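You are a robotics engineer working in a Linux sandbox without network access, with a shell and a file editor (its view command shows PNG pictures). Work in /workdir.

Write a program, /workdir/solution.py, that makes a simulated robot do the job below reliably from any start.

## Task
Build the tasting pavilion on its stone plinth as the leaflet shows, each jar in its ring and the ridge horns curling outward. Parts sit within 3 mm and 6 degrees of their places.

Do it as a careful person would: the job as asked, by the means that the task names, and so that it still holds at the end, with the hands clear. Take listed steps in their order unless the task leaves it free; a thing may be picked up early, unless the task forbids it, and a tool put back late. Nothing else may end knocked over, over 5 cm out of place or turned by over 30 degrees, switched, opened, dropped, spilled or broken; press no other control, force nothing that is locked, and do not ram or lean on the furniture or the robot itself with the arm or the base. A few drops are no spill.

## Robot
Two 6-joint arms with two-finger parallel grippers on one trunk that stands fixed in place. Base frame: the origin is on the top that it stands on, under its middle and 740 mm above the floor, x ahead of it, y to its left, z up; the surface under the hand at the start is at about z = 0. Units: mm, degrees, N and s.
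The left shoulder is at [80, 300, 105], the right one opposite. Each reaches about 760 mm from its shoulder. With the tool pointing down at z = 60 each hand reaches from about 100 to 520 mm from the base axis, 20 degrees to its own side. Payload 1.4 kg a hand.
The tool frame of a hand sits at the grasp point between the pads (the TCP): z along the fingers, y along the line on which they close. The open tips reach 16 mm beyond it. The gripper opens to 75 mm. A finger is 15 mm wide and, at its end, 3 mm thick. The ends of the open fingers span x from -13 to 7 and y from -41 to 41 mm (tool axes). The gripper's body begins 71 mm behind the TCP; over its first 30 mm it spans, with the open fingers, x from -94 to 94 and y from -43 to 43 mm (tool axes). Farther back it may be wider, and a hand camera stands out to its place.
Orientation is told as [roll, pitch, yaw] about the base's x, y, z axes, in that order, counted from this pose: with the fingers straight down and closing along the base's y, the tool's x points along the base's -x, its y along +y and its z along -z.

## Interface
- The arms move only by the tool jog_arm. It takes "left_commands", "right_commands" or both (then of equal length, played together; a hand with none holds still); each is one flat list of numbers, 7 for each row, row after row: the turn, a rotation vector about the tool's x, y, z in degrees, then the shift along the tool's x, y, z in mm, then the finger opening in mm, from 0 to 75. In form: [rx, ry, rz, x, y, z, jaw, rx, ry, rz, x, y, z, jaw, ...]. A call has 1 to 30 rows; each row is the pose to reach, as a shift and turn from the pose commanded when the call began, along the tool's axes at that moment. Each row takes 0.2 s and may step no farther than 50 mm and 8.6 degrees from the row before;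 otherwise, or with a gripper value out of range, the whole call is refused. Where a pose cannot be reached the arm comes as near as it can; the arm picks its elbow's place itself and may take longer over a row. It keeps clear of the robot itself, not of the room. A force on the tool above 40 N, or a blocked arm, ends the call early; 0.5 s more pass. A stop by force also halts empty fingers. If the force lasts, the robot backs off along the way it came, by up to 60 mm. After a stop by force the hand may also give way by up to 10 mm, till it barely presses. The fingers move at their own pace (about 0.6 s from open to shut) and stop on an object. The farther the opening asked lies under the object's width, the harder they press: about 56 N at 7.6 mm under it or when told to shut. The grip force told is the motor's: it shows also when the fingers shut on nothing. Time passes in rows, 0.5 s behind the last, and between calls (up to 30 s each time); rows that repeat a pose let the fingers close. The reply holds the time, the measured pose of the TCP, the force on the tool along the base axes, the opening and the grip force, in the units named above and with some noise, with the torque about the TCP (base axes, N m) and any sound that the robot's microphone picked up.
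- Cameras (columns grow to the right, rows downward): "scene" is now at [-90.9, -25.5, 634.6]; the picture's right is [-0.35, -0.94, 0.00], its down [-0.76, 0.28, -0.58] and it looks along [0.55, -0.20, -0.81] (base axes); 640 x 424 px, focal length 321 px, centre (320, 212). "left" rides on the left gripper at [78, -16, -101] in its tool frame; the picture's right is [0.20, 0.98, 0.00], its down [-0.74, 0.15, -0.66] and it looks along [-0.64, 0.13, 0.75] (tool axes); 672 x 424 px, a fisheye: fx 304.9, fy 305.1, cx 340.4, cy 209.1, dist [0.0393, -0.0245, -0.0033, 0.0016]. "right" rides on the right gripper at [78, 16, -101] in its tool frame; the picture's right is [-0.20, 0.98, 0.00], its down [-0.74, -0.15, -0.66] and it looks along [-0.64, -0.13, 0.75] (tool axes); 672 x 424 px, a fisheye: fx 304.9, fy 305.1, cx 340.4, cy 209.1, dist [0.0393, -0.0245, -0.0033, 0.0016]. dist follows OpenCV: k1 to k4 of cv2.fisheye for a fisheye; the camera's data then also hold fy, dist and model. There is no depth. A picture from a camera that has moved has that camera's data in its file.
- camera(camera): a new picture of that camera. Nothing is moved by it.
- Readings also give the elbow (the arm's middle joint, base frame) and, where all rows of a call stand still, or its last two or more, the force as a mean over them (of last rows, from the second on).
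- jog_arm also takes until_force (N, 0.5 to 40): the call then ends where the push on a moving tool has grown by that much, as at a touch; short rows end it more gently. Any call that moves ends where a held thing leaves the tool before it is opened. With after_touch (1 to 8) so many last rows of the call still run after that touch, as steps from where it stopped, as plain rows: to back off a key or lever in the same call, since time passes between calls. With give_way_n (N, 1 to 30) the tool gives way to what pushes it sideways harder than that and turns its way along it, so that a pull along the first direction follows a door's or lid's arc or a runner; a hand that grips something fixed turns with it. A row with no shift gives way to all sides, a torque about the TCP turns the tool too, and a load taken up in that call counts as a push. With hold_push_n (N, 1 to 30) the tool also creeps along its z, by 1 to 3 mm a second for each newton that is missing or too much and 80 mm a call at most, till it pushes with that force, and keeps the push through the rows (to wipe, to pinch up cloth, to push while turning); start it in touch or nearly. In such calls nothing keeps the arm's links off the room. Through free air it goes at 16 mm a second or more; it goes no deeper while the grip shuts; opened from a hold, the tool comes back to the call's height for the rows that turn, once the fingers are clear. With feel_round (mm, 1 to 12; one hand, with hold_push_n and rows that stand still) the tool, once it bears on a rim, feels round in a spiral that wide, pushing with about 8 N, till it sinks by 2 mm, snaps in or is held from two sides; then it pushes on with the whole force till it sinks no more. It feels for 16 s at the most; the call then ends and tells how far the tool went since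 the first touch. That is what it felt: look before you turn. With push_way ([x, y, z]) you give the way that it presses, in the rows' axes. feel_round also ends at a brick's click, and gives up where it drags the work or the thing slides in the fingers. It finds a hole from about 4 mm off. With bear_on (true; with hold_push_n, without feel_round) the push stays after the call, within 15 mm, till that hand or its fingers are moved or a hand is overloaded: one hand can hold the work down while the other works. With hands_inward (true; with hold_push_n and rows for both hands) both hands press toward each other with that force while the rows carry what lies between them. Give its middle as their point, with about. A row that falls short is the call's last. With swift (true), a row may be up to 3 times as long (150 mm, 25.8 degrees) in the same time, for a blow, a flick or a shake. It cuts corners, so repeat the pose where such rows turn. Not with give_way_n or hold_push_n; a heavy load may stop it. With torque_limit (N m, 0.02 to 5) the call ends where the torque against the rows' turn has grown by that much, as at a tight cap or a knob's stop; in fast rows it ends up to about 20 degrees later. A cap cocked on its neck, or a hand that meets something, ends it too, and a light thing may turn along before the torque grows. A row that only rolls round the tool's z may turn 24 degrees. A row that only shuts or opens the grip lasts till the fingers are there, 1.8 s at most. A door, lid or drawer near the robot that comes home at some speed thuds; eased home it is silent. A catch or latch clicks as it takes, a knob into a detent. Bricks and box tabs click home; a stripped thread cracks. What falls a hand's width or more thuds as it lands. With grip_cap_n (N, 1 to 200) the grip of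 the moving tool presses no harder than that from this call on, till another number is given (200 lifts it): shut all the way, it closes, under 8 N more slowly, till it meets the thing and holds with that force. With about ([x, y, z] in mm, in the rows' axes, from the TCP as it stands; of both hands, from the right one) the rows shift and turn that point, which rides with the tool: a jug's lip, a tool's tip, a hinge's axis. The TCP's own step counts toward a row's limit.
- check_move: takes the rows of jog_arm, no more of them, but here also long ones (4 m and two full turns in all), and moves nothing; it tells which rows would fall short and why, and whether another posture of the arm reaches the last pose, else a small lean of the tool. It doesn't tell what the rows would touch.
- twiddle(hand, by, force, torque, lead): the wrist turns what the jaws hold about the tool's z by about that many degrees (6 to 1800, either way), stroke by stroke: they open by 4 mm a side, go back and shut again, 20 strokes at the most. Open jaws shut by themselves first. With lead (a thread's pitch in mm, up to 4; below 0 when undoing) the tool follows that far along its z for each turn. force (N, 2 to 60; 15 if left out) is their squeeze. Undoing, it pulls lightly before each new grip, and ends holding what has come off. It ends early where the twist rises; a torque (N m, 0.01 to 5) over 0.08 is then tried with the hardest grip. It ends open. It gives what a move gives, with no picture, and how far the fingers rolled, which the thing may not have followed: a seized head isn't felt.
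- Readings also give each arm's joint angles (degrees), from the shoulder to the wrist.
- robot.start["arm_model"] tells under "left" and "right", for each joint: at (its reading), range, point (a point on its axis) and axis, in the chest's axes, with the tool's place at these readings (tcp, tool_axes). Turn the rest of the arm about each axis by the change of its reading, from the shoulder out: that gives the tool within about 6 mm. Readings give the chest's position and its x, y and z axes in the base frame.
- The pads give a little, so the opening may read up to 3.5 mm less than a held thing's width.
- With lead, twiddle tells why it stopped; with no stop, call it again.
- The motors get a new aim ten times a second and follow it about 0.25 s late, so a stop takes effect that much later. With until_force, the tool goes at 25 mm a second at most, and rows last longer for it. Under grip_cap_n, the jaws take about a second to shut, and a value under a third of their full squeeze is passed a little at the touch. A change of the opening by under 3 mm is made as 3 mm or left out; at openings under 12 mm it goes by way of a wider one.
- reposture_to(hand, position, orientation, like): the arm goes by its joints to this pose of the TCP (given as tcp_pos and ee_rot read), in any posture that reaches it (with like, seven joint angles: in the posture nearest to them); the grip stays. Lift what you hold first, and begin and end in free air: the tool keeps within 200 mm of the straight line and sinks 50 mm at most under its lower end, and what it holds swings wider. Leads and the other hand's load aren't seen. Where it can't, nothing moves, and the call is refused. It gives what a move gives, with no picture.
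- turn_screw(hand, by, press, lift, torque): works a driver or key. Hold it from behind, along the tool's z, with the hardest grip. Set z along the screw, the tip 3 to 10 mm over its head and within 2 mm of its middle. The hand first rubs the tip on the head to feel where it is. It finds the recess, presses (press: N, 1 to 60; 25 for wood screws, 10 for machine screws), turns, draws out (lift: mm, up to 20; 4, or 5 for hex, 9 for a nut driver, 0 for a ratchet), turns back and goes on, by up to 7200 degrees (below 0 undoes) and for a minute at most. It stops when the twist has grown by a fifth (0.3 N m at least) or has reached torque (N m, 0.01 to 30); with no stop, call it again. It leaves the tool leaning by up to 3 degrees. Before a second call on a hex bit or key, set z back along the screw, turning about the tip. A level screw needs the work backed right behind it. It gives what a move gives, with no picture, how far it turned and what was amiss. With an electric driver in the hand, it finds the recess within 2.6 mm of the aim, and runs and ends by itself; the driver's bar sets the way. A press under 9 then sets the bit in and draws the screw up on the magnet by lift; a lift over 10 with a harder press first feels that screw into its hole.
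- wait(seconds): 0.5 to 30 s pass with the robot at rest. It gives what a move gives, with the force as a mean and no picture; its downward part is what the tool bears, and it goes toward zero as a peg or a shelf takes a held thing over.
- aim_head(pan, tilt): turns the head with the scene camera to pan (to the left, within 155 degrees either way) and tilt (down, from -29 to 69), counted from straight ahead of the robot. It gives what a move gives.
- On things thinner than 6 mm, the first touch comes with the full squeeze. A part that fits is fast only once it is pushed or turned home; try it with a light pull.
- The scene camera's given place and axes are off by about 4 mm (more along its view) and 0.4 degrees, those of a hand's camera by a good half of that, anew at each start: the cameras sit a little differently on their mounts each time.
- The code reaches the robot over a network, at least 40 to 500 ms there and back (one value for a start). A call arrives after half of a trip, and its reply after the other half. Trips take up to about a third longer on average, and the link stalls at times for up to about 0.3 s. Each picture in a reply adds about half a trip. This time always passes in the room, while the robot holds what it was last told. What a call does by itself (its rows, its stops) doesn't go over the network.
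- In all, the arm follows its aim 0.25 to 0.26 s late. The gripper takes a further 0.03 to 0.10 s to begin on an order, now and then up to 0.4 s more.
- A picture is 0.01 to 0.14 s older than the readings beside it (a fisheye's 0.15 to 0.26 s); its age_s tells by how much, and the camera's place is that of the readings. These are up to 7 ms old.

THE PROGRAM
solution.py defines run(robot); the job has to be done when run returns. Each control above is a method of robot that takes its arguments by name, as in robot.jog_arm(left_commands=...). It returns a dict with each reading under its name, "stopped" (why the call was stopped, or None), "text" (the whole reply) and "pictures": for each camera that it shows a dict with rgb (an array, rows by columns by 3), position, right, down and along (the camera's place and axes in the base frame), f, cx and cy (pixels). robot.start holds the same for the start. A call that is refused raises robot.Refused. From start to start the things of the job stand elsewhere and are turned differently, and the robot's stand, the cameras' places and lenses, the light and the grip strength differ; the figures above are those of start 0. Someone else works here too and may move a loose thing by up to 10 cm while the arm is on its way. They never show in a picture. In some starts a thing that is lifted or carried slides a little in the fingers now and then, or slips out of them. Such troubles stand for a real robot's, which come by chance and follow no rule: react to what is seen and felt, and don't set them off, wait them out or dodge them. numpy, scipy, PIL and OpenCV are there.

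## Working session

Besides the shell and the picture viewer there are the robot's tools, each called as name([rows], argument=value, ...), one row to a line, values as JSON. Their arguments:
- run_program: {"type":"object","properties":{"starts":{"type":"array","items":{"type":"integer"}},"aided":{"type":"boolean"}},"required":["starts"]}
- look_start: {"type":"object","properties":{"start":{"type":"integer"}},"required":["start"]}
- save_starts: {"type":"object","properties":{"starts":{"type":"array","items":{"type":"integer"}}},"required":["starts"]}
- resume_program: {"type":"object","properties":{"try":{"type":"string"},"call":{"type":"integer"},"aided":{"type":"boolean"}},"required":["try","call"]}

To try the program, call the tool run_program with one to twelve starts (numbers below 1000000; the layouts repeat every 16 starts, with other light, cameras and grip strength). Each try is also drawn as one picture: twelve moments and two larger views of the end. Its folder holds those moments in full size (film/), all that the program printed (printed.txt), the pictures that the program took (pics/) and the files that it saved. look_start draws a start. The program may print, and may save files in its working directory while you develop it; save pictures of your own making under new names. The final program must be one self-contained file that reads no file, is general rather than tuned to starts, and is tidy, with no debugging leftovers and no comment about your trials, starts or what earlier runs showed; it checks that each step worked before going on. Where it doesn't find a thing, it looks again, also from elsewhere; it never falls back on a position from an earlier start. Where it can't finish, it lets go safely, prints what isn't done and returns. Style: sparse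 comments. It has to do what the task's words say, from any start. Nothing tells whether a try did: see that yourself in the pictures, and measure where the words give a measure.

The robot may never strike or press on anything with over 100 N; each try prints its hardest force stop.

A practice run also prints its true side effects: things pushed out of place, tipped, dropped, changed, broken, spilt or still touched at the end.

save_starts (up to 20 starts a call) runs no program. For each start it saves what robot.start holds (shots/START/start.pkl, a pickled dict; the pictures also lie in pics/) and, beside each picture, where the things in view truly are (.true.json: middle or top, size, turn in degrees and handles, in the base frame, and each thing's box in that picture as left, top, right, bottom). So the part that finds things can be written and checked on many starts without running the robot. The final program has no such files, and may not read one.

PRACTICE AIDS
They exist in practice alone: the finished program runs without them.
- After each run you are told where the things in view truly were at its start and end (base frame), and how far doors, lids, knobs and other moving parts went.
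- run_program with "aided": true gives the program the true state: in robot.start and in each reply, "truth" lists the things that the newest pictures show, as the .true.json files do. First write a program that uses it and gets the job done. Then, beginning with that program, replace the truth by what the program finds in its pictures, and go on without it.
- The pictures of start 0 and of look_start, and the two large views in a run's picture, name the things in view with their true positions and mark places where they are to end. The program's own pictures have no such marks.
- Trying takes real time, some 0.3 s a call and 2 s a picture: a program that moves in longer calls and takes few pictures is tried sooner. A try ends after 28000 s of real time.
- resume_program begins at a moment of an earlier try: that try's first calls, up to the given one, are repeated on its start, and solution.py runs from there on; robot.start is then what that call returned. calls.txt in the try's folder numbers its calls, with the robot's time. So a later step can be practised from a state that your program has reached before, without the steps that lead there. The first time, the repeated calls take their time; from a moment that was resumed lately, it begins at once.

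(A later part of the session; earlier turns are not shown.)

```bash
cd /workdir && cat src/h_build.py
```

```text
# ---------------------------------------------------------------- the job

STEPS = ('red jar', 'green jar', 'post', 'long beam', 'short beam', 'wide roof', 'steep roof', 'horn', 'sign')
LAST = STEPS[-2:]


def misfit(kind, pose, wanted):
    """Distance and angle between two poses of a part, whichever way round it fits."""
    count = 360 if 'jar' in kind else FOLDS.get(kind, 2)
    middle = shift(*SHAPES[kind].middle)
    off = amount(inv(wanted @ turn(Z, np.arange(count) * 360 / count) @ middle) @ pose @ middle)
    best = off[norm(off[:, 3:], axis=1).argmin()]
    return np.array([norm(best[:3]), norm(best[3:])])


def sits(body, seat, within=(2.6, 5.5)):
    return (misfit(body.kind, body.pose(), seat.pose()) < within).all()


class Builder:
    def __init__(self, robot):
        self.world = World(robot)
        self.hands = Hands(self.world)
        self.plan = self.hands.plan
        self.goals = {kind: goals(self.world, kind) for kind in STEPS}
        self.placed, self.missing, self.searches = {}, {}, Counter()

    def survey(self):
        world, hands, pictures = self.world, self.hands, self.world.robot.start['pictures']
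        views = [world.picture(world.head, pictures['scene'])]
        for arm in world.arms:
            world.fit_fingers(world.picture(arm, pictures[arm.name]))
            hands.sync(arm)
            hands.follow(arm, [arm.q, np.r_[arm.q[0], PARKS[arm.name][1:]]])
        views.append(world.picture(world.head))
        for arm in world.arms:
            hands.follow(arm, [arm.q, PARKS[arm.name]])
        views.append(world.picture(world.head))
        for body in world.bodies:
            if body.local is None:
                world.find(body, views)
        world.map_table(views)

    def calibrate(self, arm, targets):
        """Looks at the targets from the postures whose errors are least known."""
        world = self.world
        for k, target in enumerate(targets):
            point = carry(target.pose(), target.shape.middle[None])[0]
            q, _ = self.plan.vantages(arm, point, (200, 340), (0, 62))
            q = q[abs(q[:, 4] - 90) < 50]
            gaps = self.plan.clearance(arm, q, 75., within=(70., 52., 32.)[min(k, 2)])
            margin = max(gaps.max(initial=0) - 2, 30)
            q = RANDOM.permutation(q[gaps > margin])[:40]
            if len(q):
                merit = [arm.doubt(angles, target) for angles in q] if k else -abs(q[:, 4:] - (90, 0)).sum(1)
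                with suppress(Trouble):
                    self.hands.go(arm, q[np.argmax(merit)], min(margin, 50))
                    view = world.look(arm, [target])
                    if k < 3:
                        world.fit_fingers(view)
        self.hands.retire()

    # ------------------------------------------------------------ finding things again

    def overlook(self, point, *without, earlier=()):
        """A view of a point from above by a free hand, if one can get there, and unlike the earlier ones."""
        world, hands = self.world, self.hands
        for arm in sorted(world.arms, key=lambda arm: abs(point[1] - 300 * arm.side) + RANDOM.normal(0, 100)):
            q, eyes = self.plan.vantages(arm, point, (230, 420), *(((0, 65), 20) if point[2] < 30 else ((0, 100), 60)))
            free = self.plan.clearance(arm, q, arm.jaw, within=36.) > (np.inf if arm.held else 35)
            q, eyes, sights = q[free], eyes[free], point - place_of(eyes[free])
            worth = RANDOM.normal(0, .05, len(q)) - norm(sights, axis=1) / 300
            for view in earlier:
                worth -= (unit(sights) @ unit(point - place_of(view.pose))).clip(0) ** 4
            for i in itertools.islice((i for i in np.argsort(-worth) if world.shows(eyes[i], point, *without)), 4):
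                with suppress(Trouble):
                    hands.go(arm, q[i], 25.)
                    return world.look(arm, without)

    def guesses(self, body, near):
        """Places at which to look for a thing, the likeliest first."""
        world = self.world
        for within in 170., 900.:
            self.hands.retire()
            if world.find(body, [world.look(world.head)], near, within, fallen=True):
                place, body.local = place_of(body.pose()), None
                yield place
            yield near
        yield from sorted(itertools.product((170, 360, 550), range(-660, 340, 190), [0]), key=lambda p: norm(p - near))

    def search(self, body, point, views):
        """Looks for a thing around a point from several sides, since it may lean on something."""
        world, fits = self.world, []
        for _ in range(3):
            view = self.overlook(point, earlier=views)
            if view:
                views.append(view)
                if world.find(body, [view], point, 200., fallen=True):
                    if body.shape.radius > 110:
                        return True
                    fits.append(body.pose())
                    body.local = None
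        self.hands.retire()
        views.append(world.look(world.head))
        if body.kind in STEPS and not world.hunt(body, views, point, fits) and len(fits) > 1:
            body.put(None, fits[-1], 3 * ON_TABLE)
        return body.known()

    def regain(self, body, near, seat=None):
        """Finds a thing that was moved or has fallen, unless it is in the seat after all."""
        world = self.world
        self.placed.pop(body, None)
        self.searches[body] += 1
        arm = min(world.arms, key=lambda arm: norm(place_of(arm.pose()) - near))
        if seat and seat.parent:
            body.put(seat.parent, seat.local, IN_SEAT)
            body.depth = seat.depth
            for _ in range(2):
                view = self.overlook(carry(body.pose(), body.shape.middle[None])[0], body)
                if view and view.matches[body].used:
                    return
        body.parent = body.local = None
        view = world.look(arm)
        stood = seat and not seat.parent and seat.local[2, 2] > .99 and self.searches[body] % 3
        if (stood or body.kind not in STEPS) and world.find(body, [view], near, 130., fallen=True):
            return
        for place in self.guesses(body, near):
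            if self.search(body, np.array([place[0], place[1], 10.]), [view]):
                return
        raise Lost(f'the {body.kind} was not found')

    def take_stock(self):
        """Finds what has slipped from a hand or was missed at its place."""
        for arm in self.world.arms:
            body = arm.held
            if body and not self.holding(arm, body.grip):
                print(f'the {body.kind} has slipped from the fingers')
                seat = body.bound_for
                near = place_of(body.pose())
                self.missing[body] = near, seat if seat and norm(place_of(seat.pose()) - near) < 40 else None
                arm.held = body.grip = body.parent = body.local = None
        for body in list(self.missing):
            self.regain(body, *self.missing[body])
            del self.missing[body]
        if not any(arm.held for arm in self.world.arms):
            self.review()

    def review(self):
        """Looks over the table for things that have been moved, and returns those that it finds anew."""
        world, moved = self.world, []
        view = world.look(world.head)
        for body, match in view.matches.items():
            if body.parent is None and match.size > 20 and not match.used and body.local[2, 2] > .9:
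                was = body.local
                if world.find(body, [view], place_of(was), 130.):
                    moved.append(body)
                else:
                    body.put(None, was, 3 * ON_TABLE)
        return moved

    # ------------------------------------------------------------ one part

    def watch(self, body, hold):
        """Checks that the part lies where the hand is going."""
        matches = self.world.look(hold.arm, [body, body.root()]).matches
        match = matches[body]
        if match.size > 15 and not match.used:
            raise Missing(body if matches[body.root()].used else body.root())
        if (misfit(body.kind, body.pose(), hold.seat.pose()) > 8).any():
            raise Trouble(f'the {body.kind} has moved')
        hold.seat = body.seat()
        return match.used

    def take(self, body, hold):
        hands, arm, grip = self.hands, hold.arm, hold.grip
        hands.park(self.world.other(arm))
        hands.grip(arm, grip.opening)
        for short in 90., 0.:
            hands.reach(arm, hold.clear(), short)
            seen = self.watch(body, hold)
        try:
            hands.glide(arm, hold.clear(.4), step=4.)
            if not (self.watch(body, hold) or seen):
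                raise Missing(body)
            hands.glide(arm, hold.tool(), step=3.)
            for _ in range(3):
                if norm(place_of(hold.tool()) - place_of(arm.pose())) > (.8 if body.kind == 'horn' else 1.5):
                    hands.glide(arm, hold.clear(.3), hold.tool(), step=3.)
            if carry(body.pose(), body.shape.corners)[:, 2].max() < 10:
                hands.glide(arm, shift(z=-2.8) @ hold.tool(), step=2.)
            local = inv(arm.pose()) @ body.pose()
            hands.grip(arm, 0)
            if not self.holding(arm, grip):
                raise Trouble(f'the fingers missed the {body.kind}')
        except Trouble:
            hands.grip(arm, grip.opening)
            hands.glide(arm, hold.clear(), partly=True)
            raise
        nominal = inv(hold.fold @ grip.squared)
        slide = amount(inv(PADS) @ local @ inv(nominal) @ PADS) * (1, 0, 1, 0, 1, 0)
        sd = (1.2, 1.2, 1.2, 5, 2.5, 3) if body.kind == 'horn' and grip.width > 10 else IN_HAND
        body.put(arm, PADS @ motion(slide) @ inv(PADS) @ nominal, sd, PADS)
        arm.held, body.grip = body, Grip(inv(body.local), grip.width, grip.opening)
        body.bound_for = hold.seat
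        self.placed.pop(body, None)
        self.lift(body, hold)
        self.world.look(arm, [body])
        body.grip.pose = inv(body.local)

    def lift(self, body, hold):
        """Draws the part out of the seat from where it is, till the readings show it clear."""
        arm, clear = hold.arm, hold.seat.depth + HOVER
        for extra in 0, 6, 12:
            height = self.offset(body, hold, 0)[1]
            if height > clear + 2:
                return
            way = hold.seat.way(hold.lean, np.linspace(height, clear + RUN_UP + extra, 4))
            self.hands.glide(arm, *way[1:] @ inv(way[0]) @ arm.pose(), step=4., partly=True)
        if self.offset(body, hold, 0)[1] < clear - 1:
            self.release(body, hold)
            raise Trouble(f'the {body.kind} does not come free')

    @staticmethod
    def holding(arm, grip):
        return max(grip.width - 5.5, 1.8) < arm.jaw < grip.width + 3.5

    def inspect(self, body, hold, source):
        """Looks at the part in the hand and at its seat, and tells whether the part looks as believed."""
        base = hold.seat.parent and hold.seat.parent.root()
        matches = self.world.look(source, [body, hold.seat.parent, base]).matches
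        if base and matches[base].size > 100 and not matches[base].used and base in self.review():
            raise Trouble(f'the {base.kind} has moved')
        slid = amount(inv(PADS) @ body.local @ body.grip.pose @ PADS)
        body.grip.pose = inv(body.local)
        if norm(slid[:3]) > 3 or norm(slid[3:]) > 4:
            self.plan.check(body, hold)
            if hold.cost == np.inf:
                raise Trouble(f'the {body.kind} slid in the fingers')
        return matches[body].used or matches[body].size < 20

    @staticmethod
    def offset(body, hold, height):
        """How far the part's foot is beside its way into the seat, and how high it is."""
        foot = body.shape.corners[body.shape.corners[:, 2] < 3]
        wanted, higher = hold.seat.way(hold.lean, [height, height + 1])
        off = carry(inv(wanted) @ body.pose(), foot) - carry(hold.fold, foot)
        up = unit(place_of(inv(wanted) @ higher))
        return norm(off - np.outer(off @ up, up), axis=1).max(), height + (off @ up).mean()

    def peer(self, body, hold):
        """Lets the other hand's camera look across the line of sight of this one's."""
        world, arm = self.world, self.world.other(hold.arm)
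        point = carry(body.pose(), body.shape.middle[None] * (1, 1, .5))[0]
        q, eyes = self.plan.vantages(arm, point, (170, 420), (0, 100), 90, 6000)
        sight, own = unit(point - place_of(eyes)), unit(point - place_of(hold.arm.eye()))
        merit = abs(sight @ own) + norm(point - place_of(eyes), axis=1) / 400 + abs(sight[:, 2] + .3) / 2
        load, tries = carry(body.pose(), body.shape.cloud), 0
        for i in np.argsort(merit + abs(q[:, 5]) / 900)[:400]:
            centres, radii = (np.concatenate(part) for part in zip(*arm.spheres(q[i])))
            if self.plan.clearance(arm, q[i], arm.jaw, within=26.)[0] < 25 or (cdist(load, centres) - radii).min() < 25:
                continue
            if world.shows(eyes[i], point, body):
                tries += 1
                with suppress(NoPath):
                    self.hands.go(arm, q[i])
                    try:
                        return self.inspect(body, hold, arm)
                    finally:
                        self.hands.park(arm)
                if tries > 2:
                    return

    def wiggle(self, body, hold, height):
        """Presses the part lightly into its seat while circling and twisting it a little."""
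        angles = np.arange(1, 17) * np.pi / 4
        twist = min(4., 115 / norm(body.shape.corners[body.shape.corners[:, 2] < 3], axis=1).max())
        part = hold.seat.way(hold.lean, height)
        sway = shift(1.5 * np.cos(angles), 1.5 * np.sin(angles)) @ turn(Z, twist * np.sin(angles / 2))
        self.hands.glide(hold.arm, *part @ sway @ inv(part) @ hold.tool(height), hold.tool(height), step=6.)

    def lower(self, body, hold):
        """Lets the part down by stages, with a wiggle where it sticks."""
        hands, arm, seat = self.hands, hold.arm, hold.seat
        top, wiggles = seat.depth + HOVER, 0
        for aim in np.linspace(top, -.8, int(np.ceil(top / 8)) + 1)[1:]:
            hands.glide(arm, hold.tool(aim), step=2.5)
            side, height = self.offset(body, hold, aim)
            while seat.parent and height > aim + 3.2:
                wiggles += 1
                if wiggles > 2 or side > 6:
                    raise Jammed(f'the {body.kind} did not go in')
                self.wiggle(body, hold, height - 3)
                side, height = self.offset(body, hold, aim)
        for _ in range(2):
            if self.offset(body, hold, 0)[1] > .4:
                hands.glide(arm, hold.tool(-1.5), step=2.5)
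        if seat.parent:
            arm.strain()
            self.world.look(arm, [body, seat.parent])
            if self.offset(body, hold, 0)[1] > max(2.5, .3 * seat.depth):
                raise Jammed(f'the {body.kind} did not go home')

    def give(self, body, hold):
        world, hands, arm, seat = self.world, self.hands, hold.arm, hold.seat
        top = seat.depth + HOVER
        body.bound_for = seat
        hands.park(world.other(arm))
        for short in 60., 0.:
            hands.reach(arm, hold.tool(top + RUN_UP), short)
            seen = self.inspect(body, hold, arm)
        if seat.parent and not seen:
            body.loosen(3.)
            raise Trouble(f'the {body.kind} does not lie in the fingers as it did')
        try:
            if seat.parent:
                hands.glide(arm, hold.tool(top + 3), step=3.)
                self.inspect(body, hold, world.head)
                self.inspect(body, hold, arm)
                self.peer(body, hold)
            for _ in range(6):
                if self.offset(body, hold, top)[0] < (.5 if seat.parent else 2):
                    break
                hands.glide(arm, hold.tool(top + RUN_UP), hold.tool(top), step=3.)
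            self.lower(body, hold)
        except Trouble:
            if self.holding(arm, body.grip):
                self.lift(body, hold)
            arm.unsettle()
            raise
        self.release(body, hold)

    def release(self, body, hold):
        hands, arm, seat = self.hands, hold.arm, hold.seat
        arm.held = body.grip = None
        sd = IN_SEAT if seat.parent else ON_TABLE * ((6, 6, 1, 1, 1, 20) if isinstance(seat, Tipple) else 1)
        body.put(seat.parent, seat.rest.local @ hold.fold, sd)
        body.depth = seat.depth
        self.missing[body] = place_of(body.pose()), body.seat()
        hands.grip(arm, hold.grip.opening)
        if isinstance(seat, (Slot, Tipple)):
            hands.glide(arm, hold.last(), step=2., partly=True)
        hands.glide(arm, hold.clear(.3), hold.clear(), step=4., partly=True)
        arm.unsettle()
        for source in arm, self.world.head:
            match = self.world.look(source, [body, seat.parent]).matches[body]
            if match.used and match.size > 12:
                del self.missing[body]
                return

    def choose(self, bodies, seats, regrip):
        """The one of these parts that is easiest to bring to one of the seats, with its route.

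        Where there is no route, a part is put somewhere else to be taken anew.
        """
        plan, options = self.plan, []
        bodies = [body for body in bodies if body.grip] or bodies
        for body in bodies:
            with suppress(Trouble):
                if not (body.grip and regrip):
                    holds = plan.route(body, seats)
                    astray = body.parent is not (self.world.rack if body.kind in RACKED else None)
                    cost = sum(hold.cost + LEG for hold in holds if hold) - 99 * astray
                    options.append((cost, len(options), body, holds))
        if options:
            return min(options)[2:]
        body = bodies[RANDOM.integers(len(bodies))]
        if plan.wary > -8 and not body.grip:
            plan.wary -= 4
            raise Trouble(f'no way to bring the {body.kind}')
        return body, plan.route(body, plan.stops(body) + plan.dumps(body))

    def bring(self, bodies, seats, done):
        """Moves one of the parts toward the seats till it is `done`, starting afresh after each trouble."""
        troubles, failures = 0, self.plan.failures
        failures.clear()
        self.plan.wary = 0.
        for _ in range(40):
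            body = hold = None
            try:
                self.take_stock()
                for body in bodies:
                    if body.known() and not body.grip and done(body):
                        return body
                body, (take, give, *later) = self.choose(bodies, seats, regrip=troubles > 2)
                hold = take or give
                if take:
                    self.take(body, take)
                    failures[take.arm, take.grip] += .5
                    troubles = 0
                else:
                    self.give(body, give)
                    for hold in later[:1]:
                        failures[hold.arm, hold.grip] += .5
            except Lost:
                raise
            except Trouble as trouble:
                print(f'{trouble}; trying again')
                troubles += 1
                if isinstance(trouble, Missing):
                    self.missing[trouble.body] = place_of(trouble.body.pose()), trouble.body.seat()
                elif hold:
                    failures[hold.arm, hold.grip] += 1
                if troubles % 3 == 0:
                    self.missing.update({part: (place_of(part.pose()), None) for part in ([body] if body else bodies)
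                                         if part.known() and part.parent is None})
                if troubles % 7 == 0:
                    self.hands.retire()
                if isinstance(trouble, Jammed):
                    body.loosen(.2)
        raise Lost(f'the {bodies[0].kind} would not go into its place')

    def fill(self, kind):
        """Fills the places for a kind of part in their order; a horn goes to whichever place suits it."""
        while self.spare(kind):
            seats = [goal for goal in self.goals[kind] if goal not in self.placed.values()][:2 if kind == 'horn' else 1]
            body = self.bring(self.spare(kind), seats, lambda body: any(sits(body, seat) for seat in seats))
            self.placed[body] = next(seat for seat in seats if sits(body, seat))

    def spare(self, kind):
        return [body for body in self.world.all(kind) if body not in self.placed]

    # ------------------------------------------------------------ the whole

    def walled_in(self, body, kind):
        """Whether the body could not be taken once the parts of that kind are in their places."""
        parts = self.world.all(kind)
        saved = [(part.parent, part.local) for part in parts]
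        for part, goal in zip(parts, self.goals[kind]):
            part.parent, part.local = goal.parent, goal.local
        free = self.plan.can_take(body)
        for part, state in zip(parts, saved):
            part.parent, part.local = state
        return not free

    def make_room(self, kind):
        """Moves later parts aside while they can still be reached."""
        plinth = place_of(self.world.plinth.pose())
        for body in self.world.bodies:
            if body.kind in STEPS[STEPS.index(kind) + 1:] and body.parent is None and self.walled_in(body, kind):
                was = place_of(body.pose())
                if norm(was - plinth) < 300 and self.plan.can_take(body):
                    self.bring([body], self.plan.stops(body, 300.), lambda body: norm(place_of(body.pose()) - was) > 30)

    def prepare(self):
        world = self.world
        self.survey()
        for body in world.bodies:
            if not body.known() and body is not world.leaflet:
                self.regain(body, np.array([350., -150, 0]))
        right, left = world.arms
        self.calibrate(right, [world.plinth] * 4 + [world.rack, world.all('wide roof')[0], world.plinth])
        self.calibrate(left, [world.rack, world.plinth] * 3)

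    def audit(self):
        """Looks at the pavilion from several sides, and returns the parts that are not seen in their places."""
        world, views = self.world, []
        for point in carry(world.plinth.pose(), np.array([(HALL, 0, 265), (-82, 0, 45), (HALL, 0, 265)])):
            views.append(self.overlook(point, *self.placed))
            self.hands.retire()
        views.append(world.look(world.head))
        wrong = []
        for body, goal in self.placed.items():
            seen = [view.matches[body].used for view in views if view and body in view.matches
                    and view.matches[body].size > 20]
            if body.kind in LAST and not sits(body, goal, (3, 6)) or len(seen) > 1 and not any(seen):
                wrong.append(body)
        return wrong

    def build(self):
        for kind in STEPS:
            self.make_room(kind)
            self.fill(kind)
        wrong = self.audit()
        loose = [body for body in wrong if body.kind in LAST]
        for body in loose:
            self.missing[body] = place_of(body.pose()), self.placed.pop(body)
        for kind in LAST:
            self.fill(kind)
        return self.audit() if loose else wrong

    def stand_back(self):
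        """Sets down whatever is still held, and takes the hands clear."""
        self.missing.clear()
        for arm in self.world.arms:
            with suppress(Trouble):
                if arm.held:
                    self.bring([arm.held], self.plan.stops(arm.held), lambda body: True)
        self.hands.retire()


def run(robot):
    builder = Builder(robot)
    try:
        builder.prepare()
        wrong = builder.build()
        print('Not seen in place: ' + ', '.join(body.kind for body in wrong) if wrong else 'The pavilion is built.')
    except Trouble as trouble:
        left = [body.kind for body in builder.world.bodies if body.kind in STEPS and body not in builder.placed]
        print(f'Stopped: {trouble}. Not done: {", ".join(sorted(left, key=STEPS.index))}.')
    builder.stand_back()
```

```bash
cd /workdir && cat src/e_world.py src/g_act.py
```

```text
# ---------------------------------------------------------------- what is where

ON_TABLE = np.array([1, 1, .05, .03, .03, 1])
IN_SEAT = np.array([.6, .6, .2, .6, .6, 2.5])
IN_HAND = np.array([.7, .35, .7, .25, 1.2, .25])


class World:
    def __init__(self, robot):
        self.robot, self.filter = robot, Filter()
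        self.arms = [Arm(name, self.filter) for name in ('right', 'left')]
        self.head = Head(self.filter)
        kinds = ['plinth', 'rack', 'leaflet', 'wide roof', 'steep roof', 'red jar', 'green jar', 'sign']
        kinds += ['long beam', 'short beam', 'horn'] * 2 + ['post'] * 4
        self.bodies = [Body(kind, self.filter) for kind in kinds]
        self.plinth, self.rack, self.leaflet = self.bodies[:3]
        for kind, (seats, _) in RACKED.items():
            for body, seat in zip(self.all(kind), seats):
                body.put(self.rack, seat, IN_SEAT)
        self.table = np.ones(GRID.shape[:2], bool)
        self.read(robot.start)
        for arm in self.arms:
            arm.anchor()

    def all(self, kind):
        return [body for body in self.bodies if body.kind == kind]

    def other(self, arm):
        return self.arms[arm is self.arms[0]]

    def read(self, reply):
        self.reply = reply
        for arm in self.arms:
            T = shift(*reply[arm.name + '_tcp_pos'])
            T[:3, :3] = Rotation.from_euler('xyz', reply[arm.name + '_ee_rot'], degrees=True).as_matrix()
            arm.moved(arm.angles(T @ DOWN)[0])
            arm.jaw = reply[arm.name + '_grip_width']

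    def shapes(self, *without):
        return [(body.shape, body.pose()) for body in self.bodies if body.known() and body not in without]

    def wall(self):
        """Nothing is known of the room behind the farthest thing, so the arms stay short of it."""
        return max([600.] + [carry(T, shape.corners)[:, 0].max() + (0 if shape is self.leaflet.shape else 80)
                             for shape, T in self.shapes(*(arm.held for arm in self.arms))])

    def on_table(self, points):
        cells = ((points[..., :2] - GRID[0, 0]) / CELL).astype(int).clip(0, np.array(GRID.shape[:2]) - 1)
        return self.table[cells[..., 0], cells[..., 1]]

    def map_table(self, views):
        """The table is what looks like it all around the robot, and whatever that encloses."""
        bare = cv2.erode(np.uint8(Evidence(views, self.shapes()).plane('table', 0) > .3), np.ones((5, 5)))
        _, labels, stats, _ = cv2.connectedComponentsWithStats(bare)
        cells = np.argwhere(labels == 1 + stats[1:, cv2.CC_STAT_AREA].argmax())
        self.table = cv2.fillConvexPoly(bare * 0, cv2.convexHull(cells[:, ::-1].astype(np.int32)), 1) > 0

    def gap(self, points, within, without=()):
        """Distance of each point from the nearest thing."""
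        out = np.array(np.broadcast_to(within, len(points)), float)
        for shape, T in self.shapes(*without):
            near = np.flatnonzero(abs(points - carry(T, shape.middle[None])).max(1) < shape.radius + out)
            if len(near):
                out[near] = shape.distance(carry(inv(T), points[near]), out[near])
        return out

    def shows(self, eye, point, *without):
        """Whether no thing stands between an eye and a point."""
        return not any(shape.hides(place_of(inv(T) @ eye), carry(inv(T), point[None]), 14) for shape, T in self.shapes(*without))

    def picture(self, source, picture=None):
        picture = picture or self.robot.camera(camera=source.name)['pictures'][source.name]
        T = shift(*picture['position'])
        T[:3, :3] = Rotation.from_matrix(np.transpose([picture[k] for k in ('right', 'down', 'along')])).as_matrix()
        if source is not self.head:
            source.moved(source.angles(T @ inv(MOUNTS[source.name]))[0])
        else:
            if norm(amount(inv(source.given) @ T)[3:]) > 2:
                self.filter.forget(source.slot, np.diag(source.DOUBT ** 2), .9)
            source.given = T
        return View(picture, source, self.arms)

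    def belief(self, view, T, jacobian, shape):
        """How a shape's pose in the view hangs on the filter's errors, and its covariance."""
        A = adjoint(inv(T)) @ (jacobian - view.source.jacobian(view.source.eye))
        noise = spread(np.repeat([.12, .05 + 6 / shape.radius], 3), shift(*shape.middle))
        return A, A @ self.filter.P @ A.T + noise

    def match(self, view, body, extra=0.):
        A, S = self.belief(view, body.pose(), body.jacobian(), body.shape)
        return Match(view, body.shape, body.pose(), S + extra, view.blockers + self.shapes(body)).fit(), A

    def learn(self, view, match, A):
        self.filter.update(A, match.S, match.move, match.information)
        view.locate()

    def measure(self, view, body, keen=True):
        """Fits the body, and tries it as nudged where it isn't as believed or where a second eye sees it held."""
        across = view.fisheye and isinstance(body.parent, Arm) and body.parent is not view.source
        if across:
            body.loosen(.03)
        match, A = self.match(view, body)
        if keen and match.size > 12 and (across or not match.good() or match.surprise() > 4):
            again, _ = self.match(view, body, body.nudge())
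            if again.good() and again.merit() > match.merit() + (.02 if across else .05) and again.surprise() < 4:
                body.loosen()
                match = again
        if match.good() and match.surprise() < 6 and (match.support > .49 or body.parent is not view.source):
            if body.parent is view.source:
                body.looks += 1
                match.discount(1 / body.looks ** 2)
            self.learn(view, match, A)
            match.used = True
        if across:
            body.looks = 3
        return match

    def look(self, source, first=(), picture=None):
        view = self.picture(source, picture)
        known = [body for body in self.bodies if body.known() and body is not self.leaflet]
        known.sort(key=lambda body: (body not in first, body is not self.plinth, -body.shape.radius))
        view.matches = {}
        for body in known:
            if body in first or not view.fisheye or norm(place_of(body.pose()) - place_of(view.pose)) < 520:
                built = body.parent and body.root() is self.plinth
                firm = built and (body not in first or any(other.parent is body for other in known))
                view.matches[body] = self.measure(view, body, not firm)
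        return view

    def fit_fingers(self, view):
        arm = view.source
        for side, shape in FINGERS.items():
            T = arm.pose() @ shift(y=side * arm.jaw / 2)
            A, S = self.belief(view, T, arm.jacobian(), shape)
            match = Match(view, shape, T, S, [(PALM, arm.pose() @ shift(z=4))]).fit()
            if match.support > .55 and match.surprise() < 5:
                self.learn(view, match, A)

    def settle(self, shape, T, views):
        """Fits a loose shape to several views at once. Returns how well they bear it out, and the pose."""
        shapes, about = self.shapes(), shift(*shape.middle)
        slack, S = spread(np.repeat([.7, .6], 3), about), spread(np.repeat([2.5, 8], 3), about)
        for view in views * 2:
            match = Match(view, shape, T, S + slack, view.blockers + shapes).fit()
            if match.good():
                gain = S @ np.linalg.inv(match.S)
                T = T @ motion(gain @ match.move)
                S = S - gain @ (match.S - np.linalg.inv(np.linalg.inv(match.S) + match.information)) @ gain.T
        matches = [Match(view, shape, T, slack, view.blockers + shapes).fit() for view in views]
        points = carry(T, np.vstack([shape.middle, shape.cloud]))
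        gaps = np.minimum(self.gap(points, 9.), points[:, 2])
        if sum(match.good() for match in matches) < 2 or gaps[0] < 0 or not -12 < gaps.min() < 8:
            return 0, T
        merit = sum(np.sqrt(match.size) * (match.merit() - .6) for match in matches if match.size > 8)
        return merit - max(abs(gaps.min()) - 3, 0) / 3, T

    def hunt(self, body, views, near, hints=()):
        """Looks for a fallen part however it lies, and tries the likeliest pose turned over in every way."""
        body.parent = body.local = None
        shape, heart = body.shape, shift(*body.shape.heart)
        found = [self.settle(shape, T, views) for T in [*strewn(views, body.kind, self.shapes(), near), *hints]]
        T = max(found, key=lambda pair: pair[0])[1] @ heart
        turns = [turn(axis, 180) for axis in (X, Y, Z)] + [turn(np.argmax(shape.high - shape.low), 90)]
        level = [shift(*place_of(T)) @ turn(Z, np.arange(0, 360, 3)) @ (rest * (1, 1, 1, 0) + SAME * (0, 0, 0, 1))
                 for rest, _ in rests(body.kind) + [(SAME, 0)]]
        others = [T @ over for over in turns] + [poses[np.einsum('ijk,jk->i', poses[:, :3, :3], T[:3, :3]).argmax()] for poses in level]
        found += [self.settle(shape, other @ inv(heart), views) for other in others]
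        merit, T = max(found, key=lambda pair: pair[0])
        if 'beam' in body.kind and T[2, 2] < 0:
            T = T @ shift(z=12) @ turn(Y, 180)
        if merit > 2:
            body.put(None, T, np.repeat([1.5, 60 / shape.radius], 3), shift(*place_of(T @ heart)))
        return body.known()

    def find(self, body, views, near=None, within=160., fallen=False):
        """Looks for a thing that lies on the table, and takes the best fit if it is a good one."""
        body.parent = body.local = None
        evidence = Evidence(views, self.shapes())
        reach = np.min([norm(GRID - (60, y), axis=2) for y in (-300, 300)], 0)
        allowed = (reach < 820) & (reach > 70) & (GRID[..., 0] > 20) & (norm(GRID, axis=2) > 70)
        if near is not None:
            allowed &= norm(GRID - near[:2], axis=2) < within
        pieces = [(body.shape, SAME)] + [(b.shape, b.local) for b in self.bodies if b.parent is body]
        found = []
        for rest, period in rests(body.kind)[:None if fallen else 1]:
            marks = leaflet_pattern() if body is self.leaflet else pattern([(s, rest @ T) for s, T in pieces])
            found += [(score, T @ rest) for score, T in evidence.candidates(marks, period, allowed)]
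        if body is self.leaflet:
            if found[0][0] > .45:
                body.put(None, found[0][1], ON_TABLE)
            return body.known()
        best, vague = (0, None), ON_TABLE * [4, 4, 1, 1, 1, max(4, 250 / body.shape.radius)]
        for score, T in found:
            gaps = self.gap(carry(T, np.vstack([body.shape.middle, body.shape.cloud])), 5., [body])
            if score > max(.2, .6 * max(s for s, _ in found)) and gaps[0] > 0 and gaps.min() > -4:
                body.put(None, T, vague)
                matches = [self.match(view, body)[0] for view in views]
                fits = [2 * match.support + match.colour for match in matches if match.good() and len(match.skin) > 12]
                merit = score + max(fits, default=-9)
                if merit > best[0]:
                    best = merit, T
                body.local = None
        if best[1] is None:
            return False
        body.put(None, best[1], vague)
        for view in views:
            self.measure(view, body)
        return True


# ---------------------------------------------------------------- moving

def goals(world, kind):
    plinth = world.plinth
    top = SLAB + SHOULDER
    if kind in ('red jar', 'green jar'):
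        return [Seat(plinth, shift(HALL, 27 if kind == 'red jar' else -27, SLAB), 7)]
    if kind == 'post':
        return [Seat(plinth, shift(x, y, SLAB), 22) for x, y in SOCKETS]
    if kind == 'long beam':
        return [Seat(plinth, shift(HALL + x, 0, top), 24.5, (0, 2, 4, 6)) for x in (48, -48)]
    if kind == 'short beam':
        return [Seat(plinth, shift(HALL, y, top + 12) @ turn(Z, 90), 12.5) for y in (-70, 70)]
    if kind == 'wide roof':
        return [Seat(plinth, shift(HALL, 0, top + 24 - EAVE), EAVE + 1)]
    if kind == 'steep roof':
        return [Seat(world.all('wide roof')[0], shift(z=POCKET), 13)]
    if kind == 'horn':
        return [Seat(world.all('steep roof')[0], turn(Z, a) @ shift(0, -24, RIDGE), 11, (0, 3, 6)) for a in (0, 180)]
    return [Slot(plinth, shift(-82.4, 0, SLAB), 7.5, (21, 23))]


class Hands:
    def __init__(self, world):
        self.world, self.robot, self.plan = world, world.robot, Planner(world)

    def sync(self, arm):
        """Ties the robot's own command to the present pose, from which the rows are counted."""
        arm.aim, T = arm.q, arm.chain(arm.q)[5]
        angles = Rotation.from_matrix((T @ DOWN)[:3, :3]).as_euler('xyz', degrees=True)
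        self.world.read(self.robot.reposture_to(hand=arm.name, position=place_of(T).tolist(),
                                                orientation=angles.tolist()))

    @staticmethod
    def commands(arm, start, rows):
        steps = amount(inv(arm.chain(start)[5]) @ arm.chain(rows)[5])
        rows = np.c_[steps[:, 3:], steps[:, :3], np.full(len(rows), arm.opening)]
        return {arm.name + '_commands': rows.ravel().tolist()}

    def jog(self, arm, rows):
        """Afterwards the rows are counted from where the arm has got to, which takes up its sag."""
        for k in range(0, len(rows), 24):
            part = np.array(rows[k:k + 24])
            try:
                reply = self.robot.jog_arm(**self.commands(arm, arm.aim, part))
            except self.robot.Refused as refusal:
                raise Trouble(str(refusal)) from None
            self.world.read(reply)
            arm.aim = part[-1]
            behind = amount(inv(arm.chain(arm.q)[5]) @ arm.chain(arm.aim)[5])
            crowded = 'would meet' in reply['text']
            self.plan.wary += 10 * crowded
            if reply['stopped'] or crowded or norm(behind[:3]) > 30 or norm(behind[3:]) > 7:
                arm.aim = arm.q
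                raise Trouble(str(reply['stopped'] or 'the arm fell short'))
        arm.aim = arm.q

    def follow(self, arm, path, step=32.):
        """Runs through joint angles, slower where things are near and with a halt at each corner."""
        rows, load = [], arm.held and (arm.held.shape, arm.held.local)
        for a, b in zip([arm.aim] + path[1:], path[1:]):
            q = np.vstack([a, between(a, b, .5)])
            T = arm.chain(q)[5]
            moves = amount(inv(T[:-1]) @ T[1:])
            gaps = np.repeat(self.plan.clearance(arm, q[::4], arm.jaw, load=load, within=30.), 4)[:len(moves)]
            pace = np.maximum(norm(moves[:, :3], axis=1), norm(moves[:, 3:], axis=1) * 4.5)
            time = np.r_[0, np.cumsum(pace / np.clip(gaps * 1.1, 7, step) + 1e-6)]
            count = int(np.ceil(time[-1]))
            shares = np.interp(np.arange(1, count + 1) * time[-1] / count, time, np.linspace(0, 1, len(q)))
            rows += list(a + (b - a) * shares[:, None]) + [b]
        self.jog(arm, rows)

    def go(self, arm, q, margin=MARGIN, short=0.):
        """Travels to the joint angles, or till the tool is `short` of its goal."""
        path = self.plan.path(arm, q, max(arm.jaw, arm.opening), margin)
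        goal = place_of(arm.pose(q))
        while short and len(path) > 1:
            steps = between(path[-2], path.pop(), 1.)
            far = steps[norm(place_of(arm.pose(steps)) - goal, axis=1) > short]
            if len(far):
                path.append(far[-1])
                break
        self.follow(arm, path)

    def reach(self, arm, T, short=0.):
        q, room = arm.solve(T)
        if room < -.5:
            raise Trouble('out of reach')
        if norm(amount(inv(arm.pose()) @ T) * (1, 1, 1, 3, 3, 3)) > 20:
            self.go(arm, q, short=short)
        elif not short:
            self.glide(arm, T, step=4.)

    def park(self, arm):
        q = PARKS[arm.name]
        if abs(arm.q - q).max() > 3:
            self.go(arm, q)

    def retire(self):
        for arm in self.world.arms * 3:
            with suppress(Trouble):
                self.park(arm)

    def glide(self, arm, *goals, step=5., partly=False):
        """Moves the tool along straight lines; with `partly`, as far as the joints allow."""
        poses = [arm.pose(arm.aim)]
        for goal in goals:
            move = amount(inv(poses[-1]) @ goal)
            count = max(1, int(np.ceil(max(norm(move[:3]), 3 * norm(move[3:])) / step)))
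            poses += list(poses[-1] @ motion(np.outer(np.arange(1, count + 1) / count, move)))
        q, room = arm.solve(np.array(poses[1:] + poses[-1:]))
        reached = np.minimum.accumulate(room) > -1
        if not (partly or reached.all()):
            raise Trouble('out of reach')
        self.jog(arm, q[reached])

    def grip(self, arm, opening):
        if opening != arm.opening:
            arm.opening = float(opening)
            for _ in range(3):
                with suppress(Trouble):
                    return self.jog(arm, [arm.aim] * 4)
```

```bash
cd /workdir && cat src/f_plan.py
```

```text
# ---------------------------------------------------------------- planning

MARGIN = 16.
HOVER, RUN_UP = 4., 9.
CRUISE = 88.
LEG = 3.
PARKS = {'right': np.array([-110., 5, 50, 75, 90, 0]), 'left': np.array([95., -15, 70, 75, 90, 0])}


def between(a, b, step):
    count = max(1, int(np.ceil(abs(b - a).max() / step)))
    return a + (b - a) * np.arange(1, count + 1)[:, None] / count


class Hold:
    """One way for an arm to have a part at a seat. `exit` is the shift that takes the open hand clear."""

    def __init__(self, arm, grip, fold, seat, lean, cost):
        self.arm, self.grip, self.fold = arm, grip, fold
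        self.seat, self.lean, self.cost = seat, lean, cost
        self.exit = None

    def tool(self, heights=0.):
        return self.seat.way(self.lean, heights) @ self.fold @ self.grip.pose

    def last(self):
        return self.seat.last(self.lean, self.fold @ self.grip.pose, self.grip.opening)

    def clear(self, share=1.):
        return self.last() @ shift(*self.exit * share)


class Planner:
    def __init__(self, world):
        self.world, self.failures, self.wary = world, Counter(), 0.

    def clearance(self, arm, q, opening, without=(), load=None, within=MARGIN + 8, fingers=True, alone=False):
        """Least distance from everything at each row of joint angles; load is (shape, pose in the tool).

        With `alone`, the other arm counts as parked. `wary` is a further berth that is given to the robot itself.
        """
        world, q, other = self.world, np.atleast_2d(q), self.world.other(arm)
        if not len(q):
            return np.zeros(0)
        column, upper, *groups = arm.spheres(q, opening)
        if not fingers:
            groups[-1] = groups[-1][0][:, -len(arm.hand):], groups[-1][1][-len(arm.hand):]
        if load:
            groups.append((carry(arm.pose(q) @ load[1], load[0].cloud), np.zeros(len(load[0].cloud))))
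        centres = np.concatenate([c for c, _ in groups + [upper]], 1)
        radii = np.concatenate([r for _, r in groups + [upper]])
        out = np.minimum(centres[..., 2], world.wall() - centres[..., 0]) - radii
        gaps = world.gap(centres.reshape(-1, 3), np.tile(radii + within, len(q)), (*without, arm.held))
        out = np.minimum(out, gaps.reshape(out.shape) - radii).min(1)
        few = np.flatnonzero((radii > 14) | (np.arange(len(radii)) % 5 == 0))
        centres, radii = centres[:, few], radii[few]
        others = [(MAST[:, :3], MAST[:, 3])] + other.spheres(PARKS[other.name] if alone else None)
        points, sizes = (np.concatenate(part) for part in zip(*others))
        guards = np.repeat((6, 6, 6, 28, 20, 14, 10), [len(r) for _, r in others])
        some = (sizes > 14) | (np.arange(len(sizes)) % 12 == 0)
        apart = cdist(centres.reshape(-1, 3), points[some]) - (sizes + guards)[some]
        out = np.minimum(out, (apart.min(1).reshape(len(q), -1) - radii).min(1) - self.wary)
        hand = slice(np.searchsorted(few, len(groups[0][1])), np.searchsorted(few, sum(len(r) for _, r in groups)))
        for (points, sizes), guard in (column, 20), (upper, 0):
            apart = norm(centres[:, hand, None] - points[:, None], axis=3) - sizes - radii[hand, None]
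            out = np.minimum(out, apart.min((1, 2)) - guard - self.wary)
        return np.minimum(out, within)

    def path(self, arm, goal, opening, margin=MARGIN):
        """Joint angles that lead to the goal; the margin shrinks near ends that lie close to something."""
        body = arm.held
        load = body and (body.shape, body.local)
        ends, limits = np.array([arm.q, goal]), (arm.limits + (4, -4)).T
        tips, tight = place_of(arm.pose(ends)), self.clearance(arm, ends, opening, load=load)
        upright = np.cos(np.radians(TIPPING.get(body.kind, 180))) if body else -1
        if body:
            upright = min(upright, (arm.pose(ends) @ body.local)[:, 2, 2].min() - .05)

        def lowest(T):
            return np.minimum(T[:, 2, 3], carry(T @ body.local, body.shape.corners)[..., 2].min(1) if body else np.inf)

        floors, slope = lowest(arm.pose(ends)) - 14, .15
        least = min(arm.angles(arm.chain(ends)[5])[1].min(), 3) - .5

        def free(q):
            for part in (q[::4], q) if len(q) > 8 else (q,):
                T = arm.pose(part)
                away = cdist(place_of(T), tips)
                need = np.minimum((np.minimum(tight - .5, tight * .7) + slope * away).min(1), margin)
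                if arm.angles(arm.chain(part)[5])[1].min() < least or body and (T @ body.local)[:, 2, 2].min() < upright:
                    return False
                ramps = floors + .6 * cdist(T[:, :2, 3], tips[:, :2])
                if (lowest(T) < np.minimum(ramps.min(1), CRUISE)).any():
                    return False
                if (self.clearance(arm, part, opening, load=load, within=margin + 1) < need).any():
                    return False
            return True

        def joined(a, b):
            return free(between(a, b, 1.3))

        if joined(*ends):
            return list(ends)
        trees = [[[end]] + [[end, q] for q in self.escapes(arm, end) if joined(end, q)] for end in ends]
        for a, b in itertools.product(*trees):
            if joined(a[-1], b[-1]):
                return self.shorten(a + b[::-1], joined)
        for attempt in range(900):
            slope = .15 / (1 + attempt // 150)
            if attempt % 2:
                q = ends[0] + (ends[1] - ends[0]) * RANDOM.random()
                q = q + RANDOM.normal((0, -10, -6, 0, 0, 0), min(8 + attempt / 9, 22))
                q = q.clip((-999, -45, 35, -99, 35, -999), (999, 99, 999, 99, 145, 999)).clip(*limits)
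            else:
                tree = min(trees, key=len)
                branch = tree[-1 if attempt % 8 else RANDOM.integers(len(tree))]
                steps = RANDOM.normal(0, (2, 3, 3, 5, 5, 6), (24, 6)) * RANDOM.uniform(.3, 1.5)
                q = (branch[-1] + steps).clip(*limits)
                roomy = self.clearance(arm, q, opening, load=load, within=margin + 15)
                q = q[np.argmax(roomy + arm.pose(q)[:, 2, 3] / 20 + norm(q - branch[0], axis=1) / 10)]
            if not free(q[None]):
                continue
            links = []
            for tree in trees:
                for branch in sorted(tree, key=lambda b: norm(b[-1] - q))[:2]:
                    if joined(branch[-1], q):
                        tree.append(branch + [q])
                        links.append(tree[-1])
                        break
            if len(links) == 2:
                return self.shorten(links[0] + links[1][-2::-1], joined)
        raise NoPath('no free path')

    @staticmethod
    def escapes(arm, q):
        """Postures that draw the hand up and back from where it is."""
        T = arm.pose(q)
        wrist = place_of(T @ shift(-44, 0, -166)) - (60, 300 * arm.side, 0)
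        across, at = unit(np.array([wrist[1], -wrist[0], 0])), shift(*place_of(T))
        poses = [at @ motion([0, 0, up, *tilt * across]) @ inv(at) @ T @ shift(z=-back)
                 for back, up, tilt in ((0, 40, 0), (0, 110, 15), (45, 15, 0), (30, 70, 20))]
        return arm.solve(np.array(poses))[0].clip(*(arm.limits + (4, -4)).T)

    @staticmethod
    def shorten(path, joined):
        out, i = [path[0]], 0
        while i < len(path) - 1:
            i = next(j for j in range(len(path) - 1, i, -1) if j == i + 1 or joined(path[i], path[j]))
            out.append(path[i])
        for i, share in itertools.product(range(1, len(out) - 1), (.4, .2)):
            q = out[i] + share * ((out[i - 1] + out[i + 1]) / 2 - out[i])
            if joined(out[i - 1], q) and joined(q, out[i + 1]):
                out[i] = q
        return out

    def holds(self, body, seats, hands):
        """For each seat and each (arm, grip) in `hands`, the holds that the joints can reach, cheapest first."""
        count = FOLDS.get(body.kind, 2)
        folds = turn(Z, np.arange(count) * 360 / count)
        ways = [(k, lean) for k, seat in enumerate(seats) for lean in seat.leans]
        poses = np.array([seats[k].way(lean, [0, seats[k].depth + HOVER + RUN_UP]) for k, lean in ways])
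        tipples, out = np.array([isinstance(seats[k], Tipple) for k, _ in ways]), {}
        for j, (arm, grip) in enumerate(hands):
            q, room = arm.angles(poses[:, None] @ folds[:, None] @ grip.pose, arm.error[arm.JOINTS])
            room = room.min(-1)
            room[tipples[:, None] & (abs((poses[:, :1] @ folds @ grip.pose)[..., 2, 1]) < .6)] = -1
            room[carry(poses[:, :1] @ folds @ grip.pose, arm.hull)[..., 2].min(-1) < (-5 if grip is body.grip else 0)] = -1
            awkward = abs(q[..., 0, 4] - 90) / 60 + (q[..., 0, 5] / 90) ** 2
            for i, f in zip(*np.nonzero(room > (.3 if grip is body.grip else 1.5))):
                k, lean = ways[i]
                cost = grip.cost + seats[k].cost + 12 / max(room[i, f], 1) + (lean - seats[k].leans[0]) / 3
                cost += awkward[i, f] + 2 * self.failures[arm, grip]
                out.setdefault((k, j), []).append(Hold(arm, grip, folds[f], seats[k], lean, cost))
        return {key: sorted(holds, key=lambda hold: hold.cost) for key, holds in out.items()}

    def check(self, body, hold):
        """Adds to the cost where the hand has little room at the seat or on its way out."""
        saved = body.parent, body.local
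        body.parent, body.local = None, hold.seat.pose()
        hold.exit = np.zeros(3)
        hold.cost += self.tightness(body, hold)
        body.parent, body.local = saved

    def tightness(self, body, hold):
        arm, opening, last = hold.arm, hold.grip.opening, hold.last()
        q, room = arm.solve(np.array([last, *hold.tool(np.linspace(0, hold.seat.depth + HOVER + RUN_UP, 4))]))
        least = -.5 if hold.grip is body.grip else 1
        tips = self.clearance(arm, q, opening, [body], within=2., alone=True).min()
        if room.min() < least or tips < (-4 if hold.grip is body.grip else least):
            return np.inf
        slack = self.clearance(arm, q, opening, [body], within=15., fingers=False, alone=True).min()
        if slack < least:
            return np.inf
        up, back, lengths, best = last[2, :3], -np.eye(3)[2], np.arange(0, 55, 6), 0
        for way in unit(np.array([back, up + back, up, up * up[2] + back, (-1, 0, -1), (-1, 0, -.3)])):
            q, room = arm.solve(last @ shift(*np.outer(way, lengths)))
            gaps = self.clearance(arm, q, opening, within=MARGIN, alone=True)
            brush = min(gaps[0], 4) - np.minimum.accumulate(np.minimum(gaps, 4))
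            usable = np.cumprod((room > least) & (gaps > min(tips, least)) | (lengths == 0)) * (lengths > 15)
            usable = usable * (np.minimum(gaps, 8) + lengths / 20 - brush)
            if usable.max() > best + .3:
                best, hold.exit = usable.max(), way * lengths[usable.argmax()]
            if best > 10:
                break
        return 20 / max(slack, .5) + 8 / (best - 4.4) + 3 * (2 - tips) - 2.5 if best > 5 else np.inf

    def can_take(self, body):
        holds = self.holds(body, [body.seat()], [(arm, grip) for arm in self.world.arms for grip in GRIPS[body.kind]])
        for hold in sorted(itertools.chain(*holds.values()), key=lambda hold: hold.cost):
            self.check(body, hold)
            if hold.cost < 12:
                return True
        return False

    def improvised(self, body, count=1500):
        """Further (arm, grip) pairs for a part that lies awkwardly, drawn at random from its pairs of faces."""
        out, folds = [], FOLDS.get(body.kind, 2)
        faces = FACES['jar' if 'jar' in body.kind else body.kind]
        for arm, gap, (frame, width, xs, zs) in itertools.product(self.world.arms, (7, 3.5), faces):
            x, z = RANDOM.uniform(-.5, .5, (2, count))
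            pads = shift(np.mean(xs) + x * np.ptp(xs), 0, np.mean(zs) + z * np.ptp(zs))
            poses = (turn(Z, RANDOM.integers(folds, size=count) * 360 / folds) @ frame @ pads
                     @ turn(Y, RANDOM.uniform(0, 360, count)) @ turn(Z, RANDOM.choice((0, 180), count)) @ inv(PADS))
            askew = RANDOM.uniform(-1, 1, (count, 6)) * (0, 0, 0, 1, 0, 1) * RANDOM.random((count, 1))
            skews = PADS @ motion(askew * (32 if body.kind == 'horn' else 12)) @ inv(PADS)
            q, room = arm.solve(body.pose() @ poses @ skews)
            tips = np.array(list(itertools.product((-1, 1), (-5.5, 0, 5.5), (7, 13.5))))[:, (1, 0, 2)]
            bite = body.shape.distance(carry(poses, tips * (1, width / 2 - 1.5, 1)).reshape(-1, 3), 1.) < 0
            some = np.flatnonzero((room > 3) & bite.reshape(count, 2, -1).any(2).all(1))
            opening = min(width + 2 * gap, 75.)
            costs = 5 - gap / 2 + 5 * np.hypot(x, z) + 4 * norm(askew, axis=1)
            for i in some[self.clearance(arm, q[some], opening, within=2., alone=True) > 1.2][:10]:
                out.append((arm, Grip(poses[i], width, opening, costs[i], skews[i])))
        return out

    def route(self, body, goals):
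        """The cheapest holds (take, give, take, give, ...) that lead to a goal, straight or by way of stops.

        Of a part that is in a hand already, the first take is None.
        """
        hands = [(arm, grip) for arm in self.world.arms for grip in GRIPS[body.kind]]
        if isinstance(body.parent, Arm):
            hands.append((body.parent, body.grip))
        best = None
        for effort in range(3):
            if effort == 2 and not body.grip:
                hands += self.improvised(body)
            seats = [body.seat()] + goals + (self.stops(body) if effort else [])
            holds = {(k, j): options for (k, j), options in self.holds(body, seats, hands).items()
                     if k or not isinstance(body.parent, Arm)}
            ends = np.array([0 if seat in goals else np.inf for seat in seats])
            best = self.cheapest(body, holds, ends, [seats.index(seat.rest) for seat in seats], len(hands), best)
            if best and best[0] < 20 + 40 * effort:
                break
        if best is None:
            raise Trouble(f'no way to move the {body.kind}')
        return best[1]

    def cheapest(self, body, holds, ends, after, hands, best):
        """Checks the holds of the cheapest chain from the first seat to an end, until one chain stands.

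        A part that is let go at seat k is taken up again at seat after[k].
        """
        cost, held = np.full((len(ends), hands), np.inf), isinstance(body.parent, Arm)
        for key, options in holds.items():
            cost[key] = options[0].cost
        for _ in range(1500):
            togo = [ends]
            for _ in range(3):
                onward = (cost + togo[-1][:, None]).min(0)
                togo.append(np.minimum(togo[-1], (cost + onward).min(1)[after] + LEG))
            total = onward[-1] + LEG if held else togo[-1][0]
            if total >= (best[0] if best else np.inf):
                break
            keys, seat = [], 0
            for ahead in togo[-2::-1]:
                if ends[seat]:
                    onward = (cost + ahead[:, None]).min(0)
                    hand = hands - 1 if held and not keys else (cost[seat] + onward).argmin()
                    keys += [(seat, hand), ((cost[:, hand] + ahead).argmin(), hand)]
                    seat = after[keys[-1][0]]
            fresh = [key for key in keys[-1:] + keys if key in holds and holds[key][0].exit is None]
            if not fresh:
                return total, [holds[key][0] if key in holds else None for key in keys]
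            options = holds[fresh[0]]
            options[0].cost -= 1
            self.check(body, options[0])
            if options[0].cost == np.inf and fresh[0][0] > 20:
                cost[20:, fresh[0][1]] += .1
            options.sort(key=lambda hold: hold.cost)
            cost[fresh[0]] = options[0].cost
        return best

    def spots(self, body, rest, period, away=0., count=700):
        """Free places on the table for a part that lies in this way, each with the room around it."""
        world, small = self.world, body.kind == 'horn'
        spots = np.array([shift(x, y) @ turn(Z, yaw)
                          for x in range(140, 600, 40) for y in range(-600, 240, 40) for yaw in range(*period, 15)])
        cloud = carry(rest, body.shape.cloud)
        outline = carry(spots, cloud[cloud[:, 2] < 25][::3])
        gaps = world.gap(outline.reshape(-1, 3), 62., [body]).reshape(len(spots), -1).min(1)
        bases = cdist(outline.reshape(-1, 3), [(60, y, 0) for y in (-380, -300, -220, 220, 300)] + [(0, 0, 0)])
        ok = (gaps > (35 if small else 20)) & (bases.reshape(len(spots), -1).min(1) > (110 if small else 75))
        ok &= world.on_table(outline).all(1) & (norm(place_of(spots) - place_of(world.plinth.pose()), axis=1) > away)
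        return [(spots[i] @ rest, gaps[i]) for i in RANDOM.permutation(np.flatnonzero(ok))[:count]]

    def stops(self, body, away=0.):
        """Places where a part can wait for another grip, at least `away` from the plinth's middle."""
        world, out = self.world, []
        if body.kind in RACKED:
            places, depth = RACKED[body.kind]
            taken = [place_of(b.local) for b in world.bodies if b.parent is world.rack and b is not body]
            out += [Seat(world.rack, T @ turn(Z, yaw), depth) for yaw in range(0, 360, 90 if body.kind == 'horn' else 360)
                    for T in places if all(norm(place_of(T) - p) > 10 for p in taken)]
        for rest, period in rests(body.kind)[:{'horn': 3, 'sign': 2}.get(body.kind, 1)]:
            up = rest[:2, :3] @ body.pose()[2, :3]
            lean = turn(Z, np.degrees(np.arctan2(up[1], up[0])) if norm(up) > .7 else 0)
            hinge = inv(rest) @ lean @ shift(carry(inv(lean) @ rest, body.shape.cloud)[:, 0].min())
            for T, gap in self.spots(body, rest, period, away):
                wobbly = body.kind == 'sign' or body.kind == 'horn' and rest[2, 2] > .9
                out.append(Seat(None, T, 12, cost=(62 - gap) / 20 + wobbly * (14 - 8 * rest[2, 2])))
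                if body.kind == 'horn' and not wobbly or 'beam' in body.kind and abs(body.pose()[2, 2]) < .8:
                    start = T @ inv(SKID if body.kind == 'horn' and lean[0, 0] > .9 else SAME)
                    out.append(Tipple(out[-1], start, start @ hinge))
        return out

    def dumps(self, body):
        """Open places at which to let a part go just above the table, about as it is, and see how it comes to lie."""
        out = []
        for k in range(12):
            T = motion([0, 0, 0, *RANDOM.normal(0, 2 * k, 2), 0]) @ body.pose()
            corners, height = carry(T, body.shape.corners), 1 + k % 3 * 4
            rest = shift(*-corners[:, :2].mean(0), height - corners[:, 2].min()) @ T
            out += [Seat(None, T, 12, cost=10 + height / 2 + (62 - gap) / 4)
                    for T, gap in self.spots(body, rest, (0, 360), 240., 150)]
        return out

    def vantages(self, arm, point, distances, tilts, twist=0., count=1500):
        """Joint angles, with the eye's pose, from which the hand's camera sees a point clear of the fingers."""
        heading, tilt, distance, roll, across = (RANDOM.uniform(*ends, count) for ends in (
            (-180, 180), tilts, distances, (-twist, twist), (-twist / 200, twist / 200)))
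        sight = carry(MOUNTS[arm.name], unit(np.c_[across, -.2 - abs(across) / 2, np.ones(count)]) * distance[:, None])
        T = shift(*point) @ pointing(heading, tilt) @ turn(Z, roll) @ shift(*-sight.T)
        q, room = arm.solve(T)
        return q[room > 7], (T @ MOUNTS[arm.name])[room > 7]
```

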